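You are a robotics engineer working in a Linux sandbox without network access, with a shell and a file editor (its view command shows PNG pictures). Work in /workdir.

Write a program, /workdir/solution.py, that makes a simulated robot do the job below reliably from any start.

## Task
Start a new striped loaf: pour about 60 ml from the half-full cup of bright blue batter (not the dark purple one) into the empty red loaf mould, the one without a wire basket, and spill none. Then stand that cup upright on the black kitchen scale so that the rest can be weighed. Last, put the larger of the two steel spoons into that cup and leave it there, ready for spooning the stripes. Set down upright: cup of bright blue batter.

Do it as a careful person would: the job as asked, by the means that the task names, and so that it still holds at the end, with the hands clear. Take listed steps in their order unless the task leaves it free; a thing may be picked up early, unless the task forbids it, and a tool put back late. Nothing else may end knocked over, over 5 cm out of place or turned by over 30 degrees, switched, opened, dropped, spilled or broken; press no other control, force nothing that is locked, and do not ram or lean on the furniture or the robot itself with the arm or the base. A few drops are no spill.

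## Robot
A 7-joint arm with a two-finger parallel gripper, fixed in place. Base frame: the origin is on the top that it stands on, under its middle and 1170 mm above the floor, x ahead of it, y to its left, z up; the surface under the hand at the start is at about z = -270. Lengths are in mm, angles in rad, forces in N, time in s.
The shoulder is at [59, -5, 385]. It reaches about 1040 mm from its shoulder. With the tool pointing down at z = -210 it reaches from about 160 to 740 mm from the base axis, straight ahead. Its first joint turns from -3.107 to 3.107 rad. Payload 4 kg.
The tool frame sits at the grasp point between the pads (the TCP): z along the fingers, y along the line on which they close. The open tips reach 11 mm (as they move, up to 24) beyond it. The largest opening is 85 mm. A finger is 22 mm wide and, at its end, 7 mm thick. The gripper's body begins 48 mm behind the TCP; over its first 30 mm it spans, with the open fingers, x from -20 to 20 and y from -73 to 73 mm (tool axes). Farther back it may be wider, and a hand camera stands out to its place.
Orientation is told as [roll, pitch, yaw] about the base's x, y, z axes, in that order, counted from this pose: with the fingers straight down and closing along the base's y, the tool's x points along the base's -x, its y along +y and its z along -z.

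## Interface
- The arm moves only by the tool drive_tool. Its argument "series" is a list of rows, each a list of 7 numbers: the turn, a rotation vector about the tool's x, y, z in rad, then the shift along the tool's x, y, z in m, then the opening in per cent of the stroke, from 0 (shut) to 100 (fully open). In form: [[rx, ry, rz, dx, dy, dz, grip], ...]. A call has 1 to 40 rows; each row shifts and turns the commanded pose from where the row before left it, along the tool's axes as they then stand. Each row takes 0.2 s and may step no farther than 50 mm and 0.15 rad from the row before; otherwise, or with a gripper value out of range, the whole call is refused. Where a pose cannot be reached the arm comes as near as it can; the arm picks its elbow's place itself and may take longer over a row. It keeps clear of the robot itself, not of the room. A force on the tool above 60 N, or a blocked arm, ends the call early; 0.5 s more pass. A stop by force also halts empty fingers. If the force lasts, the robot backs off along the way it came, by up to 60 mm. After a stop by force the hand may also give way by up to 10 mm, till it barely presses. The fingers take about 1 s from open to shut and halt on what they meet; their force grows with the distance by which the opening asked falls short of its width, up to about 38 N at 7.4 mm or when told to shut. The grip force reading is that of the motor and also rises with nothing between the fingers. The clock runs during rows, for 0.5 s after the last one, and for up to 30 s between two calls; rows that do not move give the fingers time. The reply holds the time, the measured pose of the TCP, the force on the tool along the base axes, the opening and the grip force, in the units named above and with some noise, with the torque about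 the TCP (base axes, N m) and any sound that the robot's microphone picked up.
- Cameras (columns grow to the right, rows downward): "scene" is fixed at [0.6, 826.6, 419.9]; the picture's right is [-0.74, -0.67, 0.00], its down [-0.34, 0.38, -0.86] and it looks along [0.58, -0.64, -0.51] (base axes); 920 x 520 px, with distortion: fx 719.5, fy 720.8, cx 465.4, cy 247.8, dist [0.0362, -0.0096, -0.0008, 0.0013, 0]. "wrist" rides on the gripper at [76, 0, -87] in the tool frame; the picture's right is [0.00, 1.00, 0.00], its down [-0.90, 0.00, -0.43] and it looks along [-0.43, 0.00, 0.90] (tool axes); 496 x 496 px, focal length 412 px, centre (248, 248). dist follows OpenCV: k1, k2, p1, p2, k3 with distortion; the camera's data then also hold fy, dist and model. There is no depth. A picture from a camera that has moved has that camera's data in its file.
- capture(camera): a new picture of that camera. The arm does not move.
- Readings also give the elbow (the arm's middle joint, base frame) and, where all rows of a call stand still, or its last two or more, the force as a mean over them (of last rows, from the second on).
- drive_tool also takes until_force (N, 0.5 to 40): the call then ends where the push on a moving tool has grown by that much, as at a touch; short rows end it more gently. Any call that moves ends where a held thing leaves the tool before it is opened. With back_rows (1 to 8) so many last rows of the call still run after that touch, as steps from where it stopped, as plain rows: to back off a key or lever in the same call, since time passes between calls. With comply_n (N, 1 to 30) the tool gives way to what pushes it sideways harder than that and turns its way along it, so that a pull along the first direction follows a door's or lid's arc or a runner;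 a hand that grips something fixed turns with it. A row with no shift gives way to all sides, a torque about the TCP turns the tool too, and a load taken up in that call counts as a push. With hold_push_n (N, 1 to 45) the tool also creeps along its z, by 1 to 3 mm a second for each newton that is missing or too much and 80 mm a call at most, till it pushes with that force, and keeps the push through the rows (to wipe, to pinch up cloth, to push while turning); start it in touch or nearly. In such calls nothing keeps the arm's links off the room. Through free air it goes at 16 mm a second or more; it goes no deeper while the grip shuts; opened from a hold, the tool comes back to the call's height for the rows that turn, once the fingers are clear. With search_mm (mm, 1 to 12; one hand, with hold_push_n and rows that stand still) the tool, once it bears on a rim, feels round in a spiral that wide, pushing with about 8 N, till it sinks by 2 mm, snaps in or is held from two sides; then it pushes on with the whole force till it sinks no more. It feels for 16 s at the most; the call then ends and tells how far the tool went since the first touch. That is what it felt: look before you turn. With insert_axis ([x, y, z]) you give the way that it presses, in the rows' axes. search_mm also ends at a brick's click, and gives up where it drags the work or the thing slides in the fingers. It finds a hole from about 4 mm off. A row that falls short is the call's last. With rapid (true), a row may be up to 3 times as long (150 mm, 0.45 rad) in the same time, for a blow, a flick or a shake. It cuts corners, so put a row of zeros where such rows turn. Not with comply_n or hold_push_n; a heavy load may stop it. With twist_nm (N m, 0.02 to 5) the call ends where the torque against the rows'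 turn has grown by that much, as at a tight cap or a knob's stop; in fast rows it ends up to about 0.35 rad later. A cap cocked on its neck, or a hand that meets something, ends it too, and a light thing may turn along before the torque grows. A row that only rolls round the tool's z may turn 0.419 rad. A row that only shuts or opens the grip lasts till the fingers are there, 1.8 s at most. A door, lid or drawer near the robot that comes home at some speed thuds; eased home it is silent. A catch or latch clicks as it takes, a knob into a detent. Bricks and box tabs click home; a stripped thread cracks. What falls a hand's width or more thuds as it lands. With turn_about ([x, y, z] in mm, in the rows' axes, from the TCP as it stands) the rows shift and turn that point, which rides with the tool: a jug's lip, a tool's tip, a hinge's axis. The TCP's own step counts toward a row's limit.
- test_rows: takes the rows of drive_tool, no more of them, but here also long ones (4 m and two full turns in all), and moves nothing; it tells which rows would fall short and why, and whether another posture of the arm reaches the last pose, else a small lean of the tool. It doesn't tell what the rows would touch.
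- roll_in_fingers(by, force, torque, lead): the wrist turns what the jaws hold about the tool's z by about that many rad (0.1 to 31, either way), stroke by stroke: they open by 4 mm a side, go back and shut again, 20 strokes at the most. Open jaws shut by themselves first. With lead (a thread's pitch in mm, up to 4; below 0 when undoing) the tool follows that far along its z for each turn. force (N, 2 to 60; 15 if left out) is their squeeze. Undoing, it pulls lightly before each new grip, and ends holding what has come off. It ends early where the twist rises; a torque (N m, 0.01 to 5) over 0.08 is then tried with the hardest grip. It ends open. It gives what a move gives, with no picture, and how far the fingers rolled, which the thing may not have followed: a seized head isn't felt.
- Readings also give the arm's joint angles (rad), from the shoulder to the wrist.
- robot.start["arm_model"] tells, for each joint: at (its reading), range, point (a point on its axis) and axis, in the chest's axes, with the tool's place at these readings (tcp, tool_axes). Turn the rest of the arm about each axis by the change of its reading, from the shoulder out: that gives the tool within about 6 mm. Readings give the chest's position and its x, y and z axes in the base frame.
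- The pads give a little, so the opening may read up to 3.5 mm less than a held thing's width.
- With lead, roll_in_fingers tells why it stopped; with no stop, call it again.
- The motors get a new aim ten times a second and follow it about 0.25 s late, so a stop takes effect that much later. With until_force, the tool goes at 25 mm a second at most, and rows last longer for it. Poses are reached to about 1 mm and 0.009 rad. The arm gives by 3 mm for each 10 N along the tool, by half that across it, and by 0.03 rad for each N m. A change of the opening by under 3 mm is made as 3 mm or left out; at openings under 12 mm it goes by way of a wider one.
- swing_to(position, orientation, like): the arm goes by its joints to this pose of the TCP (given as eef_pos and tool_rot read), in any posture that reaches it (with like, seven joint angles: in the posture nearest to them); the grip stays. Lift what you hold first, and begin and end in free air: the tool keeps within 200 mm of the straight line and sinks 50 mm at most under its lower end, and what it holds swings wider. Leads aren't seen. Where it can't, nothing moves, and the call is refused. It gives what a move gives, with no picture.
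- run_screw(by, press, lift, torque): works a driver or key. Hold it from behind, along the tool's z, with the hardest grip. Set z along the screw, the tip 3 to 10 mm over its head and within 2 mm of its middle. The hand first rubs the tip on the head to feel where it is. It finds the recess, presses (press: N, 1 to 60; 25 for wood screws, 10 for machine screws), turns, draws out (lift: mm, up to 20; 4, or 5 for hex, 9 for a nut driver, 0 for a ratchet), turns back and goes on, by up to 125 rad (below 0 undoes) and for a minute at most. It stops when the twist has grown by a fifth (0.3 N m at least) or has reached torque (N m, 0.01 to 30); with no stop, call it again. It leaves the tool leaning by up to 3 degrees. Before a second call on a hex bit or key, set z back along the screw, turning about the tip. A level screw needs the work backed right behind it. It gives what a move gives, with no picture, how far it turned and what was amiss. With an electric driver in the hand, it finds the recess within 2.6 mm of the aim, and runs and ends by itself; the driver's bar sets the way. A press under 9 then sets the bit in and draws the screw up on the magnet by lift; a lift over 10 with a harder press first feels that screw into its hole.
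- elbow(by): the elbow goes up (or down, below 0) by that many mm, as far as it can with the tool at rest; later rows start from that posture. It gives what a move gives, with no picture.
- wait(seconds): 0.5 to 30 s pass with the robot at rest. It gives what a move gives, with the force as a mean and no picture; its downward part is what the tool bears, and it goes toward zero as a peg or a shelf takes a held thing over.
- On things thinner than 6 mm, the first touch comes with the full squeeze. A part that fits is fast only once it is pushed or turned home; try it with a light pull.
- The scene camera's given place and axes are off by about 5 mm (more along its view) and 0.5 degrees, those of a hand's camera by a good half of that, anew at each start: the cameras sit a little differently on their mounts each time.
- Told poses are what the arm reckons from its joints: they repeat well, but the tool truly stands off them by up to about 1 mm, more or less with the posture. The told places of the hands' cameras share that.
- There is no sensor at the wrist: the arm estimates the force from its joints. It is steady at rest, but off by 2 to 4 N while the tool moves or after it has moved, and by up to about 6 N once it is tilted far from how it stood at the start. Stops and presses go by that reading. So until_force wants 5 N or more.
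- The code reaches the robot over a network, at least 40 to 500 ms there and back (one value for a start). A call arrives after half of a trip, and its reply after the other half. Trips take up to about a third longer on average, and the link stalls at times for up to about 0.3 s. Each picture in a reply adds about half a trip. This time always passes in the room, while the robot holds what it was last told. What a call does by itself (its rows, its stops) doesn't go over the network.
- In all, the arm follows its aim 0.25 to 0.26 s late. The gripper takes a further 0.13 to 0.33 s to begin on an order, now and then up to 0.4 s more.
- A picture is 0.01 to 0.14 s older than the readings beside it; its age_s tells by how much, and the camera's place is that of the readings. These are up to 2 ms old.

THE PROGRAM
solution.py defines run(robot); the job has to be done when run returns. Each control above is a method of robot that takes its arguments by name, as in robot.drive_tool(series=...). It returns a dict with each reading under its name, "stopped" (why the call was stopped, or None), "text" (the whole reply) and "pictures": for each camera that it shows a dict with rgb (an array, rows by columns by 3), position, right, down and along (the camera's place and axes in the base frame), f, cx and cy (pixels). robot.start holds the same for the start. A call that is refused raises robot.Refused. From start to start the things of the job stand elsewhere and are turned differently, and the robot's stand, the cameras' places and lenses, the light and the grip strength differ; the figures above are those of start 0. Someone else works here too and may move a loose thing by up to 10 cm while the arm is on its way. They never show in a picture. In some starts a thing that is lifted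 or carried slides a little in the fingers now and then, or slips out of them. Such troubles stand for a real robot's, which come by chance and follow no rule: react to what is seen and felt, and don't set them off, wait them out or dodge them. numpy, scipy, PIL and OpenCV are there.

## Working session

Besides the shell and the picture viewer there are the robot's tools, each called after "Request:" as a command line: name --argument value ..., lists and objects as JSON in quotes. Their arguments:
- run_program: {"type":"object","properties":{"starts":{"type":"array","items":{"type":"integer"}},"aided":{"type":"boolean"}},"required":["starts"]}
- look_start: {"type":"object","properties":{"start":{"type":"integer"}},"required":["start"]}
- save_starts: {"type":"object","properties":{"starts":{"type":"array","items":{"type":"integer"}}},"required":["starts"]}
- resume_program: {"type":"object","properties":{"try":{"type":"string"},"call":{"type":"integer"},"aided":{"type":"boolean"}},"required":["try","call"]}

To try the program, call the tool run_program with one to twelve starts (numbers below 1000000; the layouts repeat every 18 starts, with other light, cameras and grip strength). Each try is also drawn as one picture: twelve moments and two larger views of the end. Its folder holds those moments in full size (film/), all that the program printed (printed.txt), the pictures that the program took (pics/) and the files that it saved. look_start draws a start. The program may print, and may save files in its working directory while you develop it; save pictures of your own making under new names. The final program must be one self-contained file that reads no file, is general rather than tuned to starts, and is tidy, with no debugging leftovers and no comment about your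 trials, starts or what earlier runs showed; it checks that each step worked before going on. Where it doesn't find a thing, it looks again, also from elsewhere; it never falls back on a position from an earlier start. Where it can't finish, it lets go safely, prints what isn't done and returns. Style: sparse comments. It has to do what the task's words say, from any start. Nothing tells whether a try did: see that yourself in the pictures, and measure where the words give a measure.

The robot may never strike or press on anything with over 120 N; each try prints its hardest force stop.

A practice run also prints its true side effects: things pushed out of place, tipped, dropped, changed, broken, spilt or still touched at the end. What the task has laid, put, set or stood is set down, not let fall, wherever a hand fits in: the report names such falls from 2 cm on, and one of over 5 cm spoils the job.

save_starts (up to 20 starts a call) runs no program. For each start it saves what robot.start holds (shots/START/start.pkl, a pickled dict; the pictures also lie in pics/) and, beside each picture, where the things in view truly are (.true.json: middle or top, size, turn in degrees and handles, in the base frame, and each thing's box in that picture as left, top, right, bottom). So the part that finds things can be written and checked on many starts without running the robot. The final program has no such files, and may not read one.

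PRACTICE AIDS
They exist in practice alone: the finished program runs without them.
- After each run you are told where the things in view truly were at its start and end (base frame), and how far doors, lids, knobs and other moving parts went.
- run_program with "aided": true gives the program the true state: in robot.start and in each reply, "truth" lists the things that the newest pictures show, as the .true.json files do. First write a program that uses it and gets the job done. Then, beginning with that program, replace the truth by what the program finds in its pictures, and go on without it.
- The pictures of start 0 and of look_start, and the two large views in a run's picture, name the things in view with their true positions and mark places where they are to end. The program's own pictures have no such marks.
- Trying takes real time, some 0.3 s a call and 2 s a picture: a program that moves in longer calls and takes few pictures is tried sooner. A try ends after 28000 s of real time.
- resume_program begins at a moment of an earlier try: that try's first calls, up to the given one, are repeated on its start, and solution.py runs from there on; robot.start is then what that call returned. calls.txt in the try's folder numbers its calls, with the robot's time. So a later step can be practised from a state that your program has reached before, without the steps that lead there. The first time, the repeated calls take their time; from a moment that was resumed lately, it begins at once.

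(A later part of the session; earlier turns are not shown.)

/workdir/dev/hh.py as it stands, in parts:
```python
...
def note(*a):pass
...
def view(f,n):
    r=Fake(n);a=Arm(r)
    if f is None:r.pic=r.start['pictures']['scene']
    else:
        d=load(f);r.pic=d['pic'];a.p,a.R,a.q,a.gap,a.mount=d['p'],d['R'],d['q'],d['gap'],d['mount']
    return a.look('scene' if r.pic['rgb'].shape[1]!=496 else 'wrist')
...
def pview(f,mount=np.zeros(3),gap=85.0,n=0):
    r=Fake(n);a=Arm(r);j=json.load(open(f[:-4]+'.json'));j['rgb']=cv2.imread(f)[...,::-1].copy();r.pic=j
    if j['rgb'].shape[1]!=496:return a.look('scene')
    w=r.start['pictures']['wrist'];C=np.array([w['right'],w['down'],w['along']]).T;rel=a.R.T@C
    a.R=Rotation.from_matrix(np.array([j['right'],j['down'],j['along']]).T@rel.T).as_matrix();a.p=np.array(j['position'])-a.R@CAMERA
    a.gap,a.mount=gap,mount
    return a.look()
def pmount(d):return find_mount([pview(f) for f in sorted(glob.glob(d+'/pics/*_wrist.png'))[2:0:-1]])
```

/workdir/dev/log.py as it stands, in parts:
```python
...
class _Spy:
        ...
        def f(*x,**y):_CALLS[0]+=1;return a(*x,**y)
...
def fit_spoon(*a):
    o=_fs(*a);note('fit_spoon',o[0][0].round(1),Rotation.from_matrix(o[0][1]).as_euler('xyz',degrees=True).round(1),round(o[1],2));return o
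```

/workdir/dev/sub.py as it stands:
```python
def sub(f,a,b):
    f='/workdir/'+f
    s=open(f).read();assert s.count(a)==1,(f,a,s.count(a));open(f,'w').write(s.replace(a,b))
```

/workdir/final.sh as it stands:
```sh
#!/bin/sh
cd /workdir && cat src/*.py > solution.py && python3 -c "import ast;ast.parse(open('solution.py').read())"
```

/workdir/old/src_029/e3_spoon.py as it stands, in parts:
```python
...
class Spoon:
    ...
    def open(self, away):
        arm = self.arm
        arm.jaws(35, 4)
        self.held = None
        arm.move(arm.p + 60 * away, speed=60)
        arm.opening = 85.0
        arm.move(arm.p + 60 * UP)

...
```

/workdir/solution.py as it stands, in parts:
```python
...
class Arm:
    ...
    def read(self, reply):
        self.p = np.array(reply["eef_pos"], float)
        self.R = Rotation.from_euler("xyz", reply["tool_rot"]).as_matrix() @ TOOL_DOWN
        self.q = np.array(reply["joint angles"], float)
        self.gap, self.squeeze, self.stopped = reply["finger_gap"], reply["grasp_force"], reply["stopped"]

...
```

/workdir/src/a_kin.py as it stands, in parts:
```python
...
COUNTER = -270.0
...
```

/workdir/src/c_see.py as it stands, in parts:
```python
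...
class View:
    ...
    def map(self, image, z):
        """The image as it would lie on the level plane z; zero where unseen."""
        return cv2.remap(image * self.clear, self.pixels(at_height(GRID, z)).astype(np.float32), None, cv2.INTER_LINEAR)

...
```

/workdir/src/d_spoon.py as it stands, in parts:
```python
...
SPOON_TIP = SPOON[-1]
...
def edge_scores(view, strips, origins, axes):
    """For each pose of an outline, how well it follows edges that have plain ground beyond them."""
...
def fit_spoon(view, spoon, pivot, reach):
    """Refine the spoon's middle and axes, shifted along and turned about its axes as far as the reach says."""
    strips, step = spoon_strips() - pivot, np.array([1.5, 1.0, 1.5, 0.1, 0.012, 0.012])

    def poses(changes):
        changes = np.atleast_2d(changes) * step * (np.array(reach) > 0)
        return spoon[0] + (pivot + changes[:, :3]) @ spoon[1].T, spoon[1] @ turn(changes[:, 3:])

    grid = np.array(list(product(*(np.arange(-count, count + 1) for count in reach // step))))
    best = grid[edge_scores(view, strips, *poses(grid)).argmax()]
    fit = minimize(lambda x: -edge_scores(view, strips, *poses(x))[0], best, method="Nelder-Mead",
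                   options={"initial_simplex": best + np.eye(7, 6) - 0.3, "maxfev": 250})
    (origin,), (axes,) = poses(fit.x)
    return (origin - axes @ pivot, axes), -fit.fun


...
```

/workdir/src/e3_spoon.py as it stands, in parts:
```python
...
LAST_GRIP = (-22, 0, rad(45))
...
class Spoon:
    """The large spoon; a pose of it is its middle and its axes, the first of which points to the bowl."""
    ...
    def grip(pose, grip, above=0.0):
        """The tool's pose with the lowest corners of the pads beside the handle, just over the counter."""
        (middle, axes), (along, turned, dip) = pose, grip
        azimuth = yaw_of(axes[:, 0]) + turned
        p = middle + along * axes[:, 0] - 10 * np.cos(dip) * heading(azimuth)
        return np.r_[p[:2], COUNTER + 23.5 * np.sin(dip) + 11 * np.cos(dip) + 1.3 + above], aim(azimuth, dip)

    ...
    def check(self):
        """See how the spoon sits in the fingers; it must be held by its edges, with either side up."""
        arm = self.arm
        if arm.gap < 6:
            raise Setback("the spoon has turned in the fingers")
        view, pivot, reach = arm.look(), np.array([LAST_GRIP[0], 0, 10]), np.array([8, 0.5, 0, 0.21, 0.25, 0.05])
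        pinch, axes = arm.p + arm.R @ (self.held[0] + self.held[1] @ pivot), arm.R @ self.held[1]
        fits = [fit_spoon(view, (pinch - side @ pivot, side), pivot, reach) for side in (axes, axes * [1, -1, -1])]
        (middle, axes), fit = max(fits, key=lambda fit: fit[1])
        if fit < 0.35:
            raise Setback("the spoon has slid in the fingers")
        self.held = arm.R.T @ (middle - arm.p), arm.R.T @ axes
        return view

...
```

```bash
cd /workdir && cat src/c_see.py src/d_cup.py
```

```text
CELL = 2.0
GRID = np.stack(np.meshgrid(np.arange(0, 1050, CELL), np.arange(-50, 750, CELL)), -1)


def at_height(xy, z):
    return np.concatenate([xy, np.full_like(xy[..., :1], z)], -1)


def balanced(rgb):
    """The picture without its colour cast."""
    grey = rgb.mean(2)
    plain = (np.ptp(rgb, axis=2) < 0.33 * grey) & (grey > 30) & (grey < 220)
    return np.minimum(rgb / np.median(rgb[plain] / grey[plain, None], 0), 255) if plain.any() else rgb


class View:
    """A picture with its camera; what the hand hides of it is masked."""

    def __init__(self, picture, p, R):
        self.rgb = balanced(cv2.GaussianBlur(picture["rgb"].astype(np.float32), (0, 0), 0.7))
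        self.shades = cv2.split(np.log(self.rgb + 15))
        self.axes = np.array([picture["right"], picture["down"], picture["along"]], float)
        self.origin = np.array(picture["position"], float)
        self.focal = np.array([picture["f"], picture.get("fy", picture["f"])])
        self.centre = np.array([picture["cx"], picture["cy"]]) - 0.5
        self.dist = picture.get("dist")
        self.p, self.R = p, R
        self.clear = np.ones(self.rgb.shape[:2], np.float32)

    def pixels(self, points):
        local = (points - self.origin) @ self.axes.T
        flat = np.clip(local[..., :2] / np.maximum(local[..., 2:], 1), -3, 3)
        if self.dist is not None:
            r2 = np.minimum((flat ** 2).sum(-1, keepdims=True), 1.2)
            flat = flat * (1 + self.dist[0] * r2 + self.dist[1] * r2 ** 2)
        return self.focal * flat + self.centre

    def rays(self, pixels):
        flat = (pixels - self.centre) / self.focal
        return np.concatenate([flat, np.ones_like(flat[..., :1])], -1) @ self.axes

    def silhouette(self, points):
        hull = cv2.convexHull(self.pixels(points).astype(np.int32))
        return cv2.fillConvexPoly(np.zeros_like(self.clear), hull, 1)

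    def hide(self, points):
        self.clear *= 1 - self.silhouette(points)

    def sample(self, image, points):
        return pick(image, self.pixels(points))

    def map(self, image, z):
        """The image as it would lie on the level plane z; zero where unseen."""
        return cv2.remap(image * self.clear, self.pixels(at_height(GRID, z)).astype(np.float32), None, cv2.INTER_LINEAR)

    def redness(self):
        r, g, b = cv2.split(cv2.GaussianBlur(self.rgb, (0, 0), 1))
        return np.clip((np.minimum(r - g, 2 * (r - b)) / (r + 8) - 0.14) * 16, -1, 1)

    def blueness(self):
        r, g, b = cv2.split(self.rgb)
        return np.clip(np.minimum((b - np.maximum(r, g)) / (b + 20) - 0.25, (g - r) / (b + 20) - 0.08) * 15, -1, 1)

    def darkness(self):
        dark = np.clip((0.62 - self.rgb.mean(2) / self.counter_grey()) * 8, -1, 1)
        return np.where(self.glare() | (self.redness() > 0) | (self.blueness() > 0), -1e-3, dark).astype(np.float32)

    def counter_grey(self):
        """Brightness of the bare counter."""
        grey = self.rgb.mean(2)
        plain = (np.ptp(self.rgb, axis=2) < 0.15 * grey) & (self.clear > 0)
        return np.percentile(grey[plain], 60) if plain.any() else 128.0

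    def glare(self):
        return self.rgb.min(2) > min(1.3 * self.counter_grey(), 215)


def ring(axis, angles):
    """Unit vectors round an axis."""
    first = unit(np.cross([0.6, 0.8, 0.0], axis))
    return np.cos(angles)[:, None] * first + np.sin(angles)[:, None] * np.cross(axis, first)


def pick(image, pixels):
    return map_coordinates(image, [pixels[..., 1], pixels[..., 0]], order=1)


def find_mount(views):
    """Offset of the hand camera from its told place, from the outline of the open fingers."""
    view = views[0]
    light = np.log(np.max([v.rgb.mean(2) for v in views], 0) + 20)
    outline = np.vstack([np.linspace([6, 0, 11], [-5, 0, 11], 8), np.linspace([-11, 0, 2], [-11, 0, -16], 8)])
    free, pad = (np.vstack([outline + [0, side * y, 0] for side in (-1, 1)]) @ view.R.T + view.p for y in (42.4, 43.2))

    def contrast(offsets):
        shift = (offsets @ view.axes)[..., None, :]
        return (view.sample(light, free - shift) - view.sample(light, pad - shift)).mean(-1)

    offsets = np.mgrid[-8:8.1:0.5, -9:9.1:0.75, -20:20.1:1].reshape(3, -1).T
    return minimize(lambda x: -contrast(x), offsets[contrast(offsets).argmax()], method="Nelder-Mead").x


def match(maps, parts, reach, yaws):
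    """Place, heading and score where the parts of a shape, each on its own map, fit best."""
    x, y = np.meshgrid(*[np.arange(-(reach // CELL), reach // CELL + 1) * CELL] * 2)
    seen = np.argwhere(maps[0] != 0)
    if not len(seen):
        return GRID[0, 0], 0.0, -1.0
    window = tuple(slice(low, high + 1) for low, high in zip(seen.min(0), seen.max(0)))

    def best(yaw):
        masks = parts(x * np.cos(yaw) + y * np.sin(yaw), y * np.cos(yaw) - x * np.sin(yaw))
        scores = [cv2.filter2D(evidence[window], -1, mask.astype(np.float32), borderType=cv2.BORDER_CONSTANT)
                  for evidence, mask in zip(maps, masks)]
        score = (np.min(scores, 0) + np.mean(scores, 0)) / 4
        return GRID[window].reshape(-1, 2)[score.argmax()], yaw, float(score.max())

    fit = max(map(best, yaws), key=lambda fit: fit[2])
    if len(yaws) > 1:
        fit = max(map(best, fit[1] + (yaws[1] - yaws[0]) * np.linspace(-0.75, 0.75, 7)), key=lambda fit: fit[2])
    return fit


def contrast_mask(inside, around):
    """Weights for the mean over one area less the mean over another."""
    return inside / inside.sum() - around / around.sum()


def outlined(distance, band):
    return contrast_mask(distance < 0, (distance >= 0) & (distance < band))


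def find_mould(views):
    """The empty mould is red all over, both at the height of its rim and of its foot."""
    reds = [(view, view.redness()) for view in views]
    maps = [np.minimum(view.map(red, MOULD_TOP), view.map(red, COUNTER + 5)) for view, red in reds]
    evidence = np.clip(sum(maps), -1, 1)
    xy, yaw, score = match([evidence], lambda u, v: [outlined(np.maximum(abs(u) - 154, abs(v) - 52), 12)], 180,
                           rad(np.arange(-90, 90, 6)))
    return Box([*xy, (COUNTER + MOULD_TOP) / 2], [154, 52, (MOULD_TOP - COUNTER) / 2], yaw), score


def find_scale(views):
    """The scale is a black slab with a pale display near one end; its heading points to that end."""
    maps = []
    for view in views:
        r, g, b = cv2.split(view.rgb)
        display = np.clip(((g - (r + b) / 2) / (g + 20) - 0.05) * 30, 0, 1)
        maps.append([view.map(view.darkness(), PAN_TOP), view.map(display, PAN_TOP)])
    dark, display = np.clip(np.sum(maps, 0), -1, 1)

    def body(u, v):
        return [outlined(np.hypot(np.maximum(abs(u) - 92, 0), np.maximum(abs(v) - 67, 0)) - 18, 12)]

    xy, yaw, score = match([dark], body, 156, rad(np.arange(0, 180, 6)))
    slab = Box([*xy, (COUNTER + PAN_TOP) / 2], [110, 85, (PAN_TOP - COUNTER) / 2], yaw)
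    ahead = (GRID - xy) @ heading(yaw)[:2]
    if (display * ahead)[slab.distance(at_height(GRID, PAN_TOP - 1)) <= 0].sum() < 0:
        slab = Box(slab.middle, slab.half, yaw + np.pi)
    return slab, score


def trace(box, before, after):
    """Where a dark or red box stands now, by two pictures of the fixed camera; None unless it has left its place."""
    z = box.middle[2]
    old, new = (view.map(np.maximum(view.darkness(), view.redness()), z) for view in (before, after))
    shape = before.map(before.silhouette(Box(box.middle, box.half + 12, box.yaw).corners()), z) > 0.5
    body = (shape & (old > 0.5)).astype(np.float32)
    if (body * (new < -0.5)).sum() <= 0.04 * body.sum():
        return None

    def parts(u, v):
        cells = (box.middle[:2] + np.stack([u, v], -1) @ box.axes[:2, :2].T - GRID[0, 0]) / CELL
        return [2 * pick(body, cells) / body.sum()]

    evidence = new * (shape | (old < 0)) * (box.distance(at_height(GRID, z)) < 170)
    xy, yaw, score = match([evidence], parts, 230, box.yaw + rad(np.arange(-18, 19, 6)))
    if score > max((body * evidence).sum() / body.sum(), 0.1) + 0.1 and np.linalg.norm(xy - box.middle[:2]) < 130:
        return Box([*xy, z], box.half, yaw)
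    return None


def find_spoon(view):
    """The large spoon stands out from the bare counter by its bowl and all along its long handle."""
    size = int(32 * view.focal[0] / (view.origin[2] - COUNTER)) * 2 + 1
    ground = cv2.medianBlur(view.rgb.astype(np.uint8), min(size, 201)).astype(np.float32)
    bare = (np.ptp(ground, axis=2) < 0.3 * ground.mean(2)) & (ground.mean(2) > 0.33 * view.counter_grey())
    change = np.log((view.rgb + 10) / (ground + 10))
    tint = cv2.GaussianBlur(change[..., 0] - change[..., 2], (0, 0), 1.2)
    grey = np.log(view.rgb.mean(2) + 10)
    detail = cv2.GaussianBlur(np.abs(grey - cv2.GaussianBlur(grey, (0, 0), 2)), (0, 0), 1)
    marks = np.sqrt((change.mean(2) / 0.45) ** 2 + (tint / 0.1) ** 2 + (detail / 0.1) ** 2)
    marks = (np.clip(3 * marks - 1.7, -1, 1) * bare).astype(np.float32)

    def parts(u, v):
        bowl, beside = (np.hypot((u - 64) / 30, v / 19.5) - 1) * 22, abs(v) - (3.9 - u / 42)
        ring, flank = (bowl > 1) & (bowl < 11), (beside > 1.5) & (beside < 10)
        return ([contrast_mask(bowl < 0, ring & side) for side in (v > 8, v < -8, u > 85)]
                + [contrast_mask(span & (beside < 0), span & flank & side)
                   for span in (abs(u + 10) < 35, abs(u + 70) < 25) for side in (v > 0, v < 0)]
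                + [contrast_mask((beside < 0) & (abs(u + 82) < 12), (beside < 2) & (abs(u + 106) < 10))])

    bowl, neck, end = (view.map(marks, COUNTER + height) * (GRID[..., 1] > 150) for height in (13, 10, 4))
    return match([bowl] * 3 + [neck] * 2 + [end] * 3, parts, 120, rad(np.arange(-180, 180, 4)))


RIM, CUP_HEIGHT, TAPER = 44.3, 99.0, 0.09
BORE, DEPTH = 42.6, 97.5


def fit_rim(view, rim, axis, standing=False):
    """Refine the middle and axis of the cup's rim by the two edges of its bead; also gives the share seen."""
    fits = [snap_rim(view, rim, axis, standing, spans) for spans in ((2.5, 1.2), (7, 3, 1.2))]
    return max(fits, key=lambda fit: fit[2])


def snap_rim(view, rim, axis, standing, spans):
    shade, batter = np.log(view.rgb[..., 0] + 25), view.blueness()
    freedoms = np.eye(6)[:2 if standing else 6]

    def misses(rays, rim, axis):
        spokes = unit(view.origin + rays * ((rim - view.origin) @ axis / (rays @ axis))[:, None] - rim)
        return ((rim + RIM * spokes - view.origin) * unit(np.cross(rays, np.cross(axis, spokes)))).sum(1)

    def moved(change):
        return rim + change[:3], unit(axis + change[3:] / 50)

    for span in spans:
        spokes = ring(axis, np.linspace(0, 2 * np.pi, 180, endpoint=False))
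        across = unit(np.cross(rim + RIM * spokes - view.origin, np.cross(axis, spokes)))
        strips = (rim + RIM * spokes)[:, None] + across[:, None] * np.arange(-span - 1.5, span + 1.55, 0.1)[:, None]
        profile = cv2.blur(view.sample(shade, strips), (1, 3))
        steps = profile[:, 8:] - profile[:, :-8]
        first, second = steps[:, :-22], steps[:, 22:]
        bead = np.sqrt(np.abs(first * second)) * np.where(first * second < 0, 1, 0.5)
        points = strips[np.arange(180), bead.argmax(1) + 15]
        inside = (np.abs(view.pixels(points) - view.centre) < view.centre - 8).all(1)
        inside &= view.sample(batter, points) < 0
        rays = (points - view.origin)[inside & (bead.max(1) > 0.04)]
        if len(rays) < 20:
            return rim, axis, 0.0
        x = least_squares(lambda x: np.r_[misses(rays, *moved(x @ freedoms)), 0.01 * x], np.zeros(len(freedoms)),
                          loss="cauchy", f_scale=span / 6).x
        rim, axis = moved(x @ freedoms)
    return rim, axis, (np.abs(misses(rays, rim, axis)) < 0.3).sum() / max(inside.sum(), 100)


def track_rim(view, rim, axis):
    """The rim of the held cup, which may have slid or pitched between the pads; all in the tool's frame."""
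    best = rim, axis, 0.0
    for shift in ([0, 0, 0], [7, 0, 0], [0, 0, 8], [-7, 0, 0], [0, 0, -8]):
        for pitch in rad([0, -8, 8, -16, 16]):
            T = view.R @ turn([0, pitch, 0])
            found = fit_rim(view, view.p + T @ (rim + shift), T @ axis)
            if found[2] > best[2]:
                best = view.R.T @ (found[0] - view.p), view.R.T @ found[1], found[2]
        if best[2] > 0.78:
            break
    return best


def cup_box(rim):
    return Box(rim - CUP_HEIGHT / 2 * UP, [RIM + 1, RIM + 1, CUP_HEIGHT / 2], corner=RIM + 1)


def find_cup(view, floor=COUNTER, blue=True):
    """The rim's middle of a standing cup: a pale ring over a disc that is, or is not, bright blue."""
    ridge = np.clip(cv2.morphologyEx(view.rgb.min(2), cv2.MORPH_TOPHAT, np.ones((9, 9))) / 25, 0.01, 2)
    batter = np.where(view.glare(), np.float32(0.2), view.blueness())

    def parts(u, v):
        r = np.hypot(u, v)
        disc = contrast_mask(r < 35, (r > 60) & (r < 72)) if blue else -1.0 * (r < 35) / (r < 35).sum()
        return disc, contrast_mask(abs(r - RIM) < 2, abs(abs(r - RIM) - 6) < 2)

    xy, _, score = match([view.map(batter, floor + 45), view.map(ridge, floor + CUP_HEIGHT)], parts, 74, [0.0])
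    rim, _, seen = fit_rim(view, np.r_[xy, floor + CUP_HEIGHT], UP, standing=True)
    return rim, score * min(seen / 0.8, 1)


def shore_scores(view, rim, depths):
    """For each depth under the rim, how well a level edge of the batter shows there."""
    spokes = ring(UP, np.linspace(0, 2 * np.pi, 120, endpoint=False))
    spokes = spokes[spokes @ (view.origin - rim) < 25]
    shore = rim - depths[:, None, None] * UP + (BORE - TAPER * depths)[:, None, None] * spokes
    above, below = (np.stack([view.sample(view.rgb[..., k], shore + lift * UP) for k in range(3)], -1)
                    for lift in (0.5, -0.5))
    return (np.minimum(np.linalg.norm(above - below, axis=-1), 20) * view.sample(view.clear, shore)).mean(1)


def volume(depth):
    """Millilitres in the upright cup when the surface lies this far under the rim."""
    top, bottom = BORE - TAPER * np.array([depth, DEPTH])
    return np.pi * (DEPTH - depth) * (top ** 2 + top * bottom + bottom ** 2) / 3000


def pool_volume(view, mould):
    """Rough millilitres of batter in the mould, from the area of its pool."""
    floor = Box(mould.middle, mould.half - [8, 8, 0], mould.yaw).distance(at_height(GRID, COUNTER + 9)) <= 0
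    blue = (floor & (view.map(view.blueness(), COUNTER + 9) > 0)).astype(np.uint8)
    area = cv2.morphologyEx(blue, cv2.MORPH_CLOSE, np.ones((9, 9))).sum() * CELL ** 2
    return area * 12.5 / 1000
```

```bash
cd /workdir && python3 - <<'E'
exec(open('dev/sub.py').read())
sub('src/d_spoon.py','''    grid = np.array(list(product(*(np.arange(-count, count + 1) for count in reach // step))))
    best = grid[edge_scores(view, strips, *poses(grid)).argmax()]
    fit = minimize(lambda x: -edge_scores(view, strips, *poses(x))[0], best, method="Nelder-Mead",
''','''    def cost(changes):
        # A pitch is hard to tell from a roll, so it has to earn its place.
        return 0.35 * step[4] * np.abs(changes[..., 4]) - edge_scores(view, strips, *poses(changes))

    grid = np.array(list(product(*(np.arange(-count, count + 1) for count in reach // step))))
    best = grid[cost(grid).argmin()]
    fit = minimize(lambda x: cost(x)[0], best, method="Nelder-Mead",
''')
sub('src/e3_spoon.py','np.array([8, 0.5, 0, 0.21, 0.25, 0.05])','np.array([8, 0.5, 0, 0.42, 0.25, 0.05])')
sub('src/e3_spoon.py','if fit < 0.35:','if fit < 0.3:')
E
./final.sh && md5sum solution.py && awk 'length>120' solution.py | wc -l && grep -c "note(" solution.py; python3 -m pyflakes solution.py 2>&1 | head; cat dev/hh.py
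```

```text
4318131147887e4877a9c69a8029003a  solution.py
0
0
python3.13: No module named pyflakes
import pickle,json,glob,time,sys,os
for _f in sorted(glob.glob('/workdir/src/*.py')):exec(open(_f).read())
np.set_printoptions(precision=2,suppress=True,linewidth=170)
def note(*a):pass
def load(f):return pickle.load(open(f,'rb'))
def truth(s):
    t={}
    for f in glob.glob(f'/workdir/shots/{s%18}/pics/*.true.json'):t.update({x['name']:x for x in json.load(open(f))['things']})
    return t
def dy(a,b,m=360):return round((np.degrees(a)-b+m/2)%m-m/2,1)
class Fake:
    def __init__(s,n):s.start=load(f'/workdir/shots/{n%18}/start.pkl')
    def capture(s,camera):return {'pictures':{camera:s.pic}}
def view(f,n):
    r=Fake(n);a=Arm(r)
    if f is None:r.pic=r.start['pictures']['scene']
    else:
        d=load(f);r.pic=d['pic'];a.p,a.R,a.q,a.gap,a.mount=d['p'],d['R'],d['q'],d['gap'],d['mount']
    return a.look('scene' if r.pic['rgb'].shape[1]!=496 else 'wrist')
_t0=truth
def truth(s):
    t=_t0(s);P=t['kitchen scale pan']['top'];t['kitchen scale']={'centre':[P[0],P[1]+18,-260],'yaw':180};return t
def pview(f,mount=np.zeros(3),gap=85.0,n=0):
    r=Fake(n);a=Arm(r);j=json.load(open(f[:-4]+'.json'));j['rgb']=cv2.imread(f)[...,::-1].copy();r.pic=j
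    if j['rgb'].shape[1]!=496:return a.look('scene')
    w=r.start['pictures']['wrist'];C=np.array([w['right'],w['down'],w['along']]).T;rel=a.R.T@C
    a.R=Rotation.from_matrix(np.array([j['right'],j['down'],j['along']]).T@rel.T).as_matrix();a.p=np.array(j['position'])-a.R@CAMERA
    a.gap,a.mount=gap,mount
    return a.look()
def pmount(d):return find_mount([pview(f) for f in sorted(glob.glob(d+'/pics/*_wrist.png'))[2:0:-1]])
```

```bash
cd /workdir && cat > dev/inh2.py <<'E'
exec(open('/workdir/dev/hh.py').read())
from multiprocessing import Pool
pv=np.array([-22,0,10.])
lying=(np.array([0,0,COUNTER]),np.eye(3));p,R=Spoon.grip(lying,LAST_GRIP);H=R.T@(lying[0]-p),R.T@lying[1]
cases=[]
for d in sorted(glob.glob('runs/037*')):cases.append((sorted(glob.glob(d+'/pics/*.png'))[-3:-1],14))
g=lambda d,*n:[glob.glob(f'runs/{d}*/{k}_*')[0] for k in n]
cases+=[(g('036',12,13),1),(g('036',16,17),1),(g('031',21,23),40)]
def one(c):
    fs,z=c;vs=[pview(f,pmount(f.split('/pics')[0]),9.2) if f.endswith('png') else view(f,0) for f in fs];out=fs[0][5:22]
    held=H;t=time.process_time()
    for v in vs:
        pinch,axes=v.p+v.R@(held[0]+held[1]@pv),v.R@held[1]
        (m,A),f=max([fit_spoon(v,(pinch-s@pv,s),pv,np.array([8,.5,0,.42,.25,.05])) for s in(axes,axes*[1,-1,-1])],key=lambda f:f[1])
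        held=v.R.T@(m-v.p),v.R.T@A
        out+=f' {H[1].T@(held[0]+held[1]@SPOON_TIP-H[0])-[93,0,z]} f{f:.2f}'
    return out+f' t{(time.process_time()-t)/2:.1f}'
with Pool(4) as P:print('\n'.join(P.map(one,cases)))
E
timeout 550 python3 dev/inh2.py
```

```text
037_start117/pics [ 0.58 -0.24  1.76] f0.65 [-1.32 -0.04  4.25] f0.58 t4.1
037_start118/pics [ 0.77 -0.35  1.33] f0.69 [ 4.02 -0.38  0.17] f0.63 t4.2
037_start119/pics [ 2.37 -2.96  1.26] f0.62 [ 0.59 -3.71  3.26] f0.67 t4.1
037_start120/pics [-1.01 -0.27  1.35] f0.65 [-1.86 -0.06  3.38] f0.67 t4.1
037_start121/pics [ 3.87 -4.79 -2.47] f0.61 [-0.81 -6.37  1.48] f0.63 t3.9
037_start122/pics [-0.75  2.96 -0.06] f0.64 [-0.    4.91 -0.38] f0.57 t3.8
037_start123/pics [-0.94  3.69 -0.05] f0.67 [-1.5   3.81  1.96] f0.61 t3.8
037_start124/pics [ 1.97 -0.67  0.62] f0.57 [ 1.91 -0.58  2.21] f0.65 t3.8
037_start125/pics [ 0.65 -0.02  0.48] f0.63 [ 0.4  -0.95  3.42] f0.65 t3.7
036_start115/12_r [6.25 1.89 4.82] f0.44 [6.1  0.09 5.36] f0.67 t3.7
036_start115/16_r [ 5.9  -0.41 -1.87] f0.44 [ 0.36 -0.28  0.14] f0.61 t3.6
031_start111/21_r [ -1.33  -0.74 -26.34] f0.67 [-5.82 -0.46  0.09] f0.66 t3.6
```

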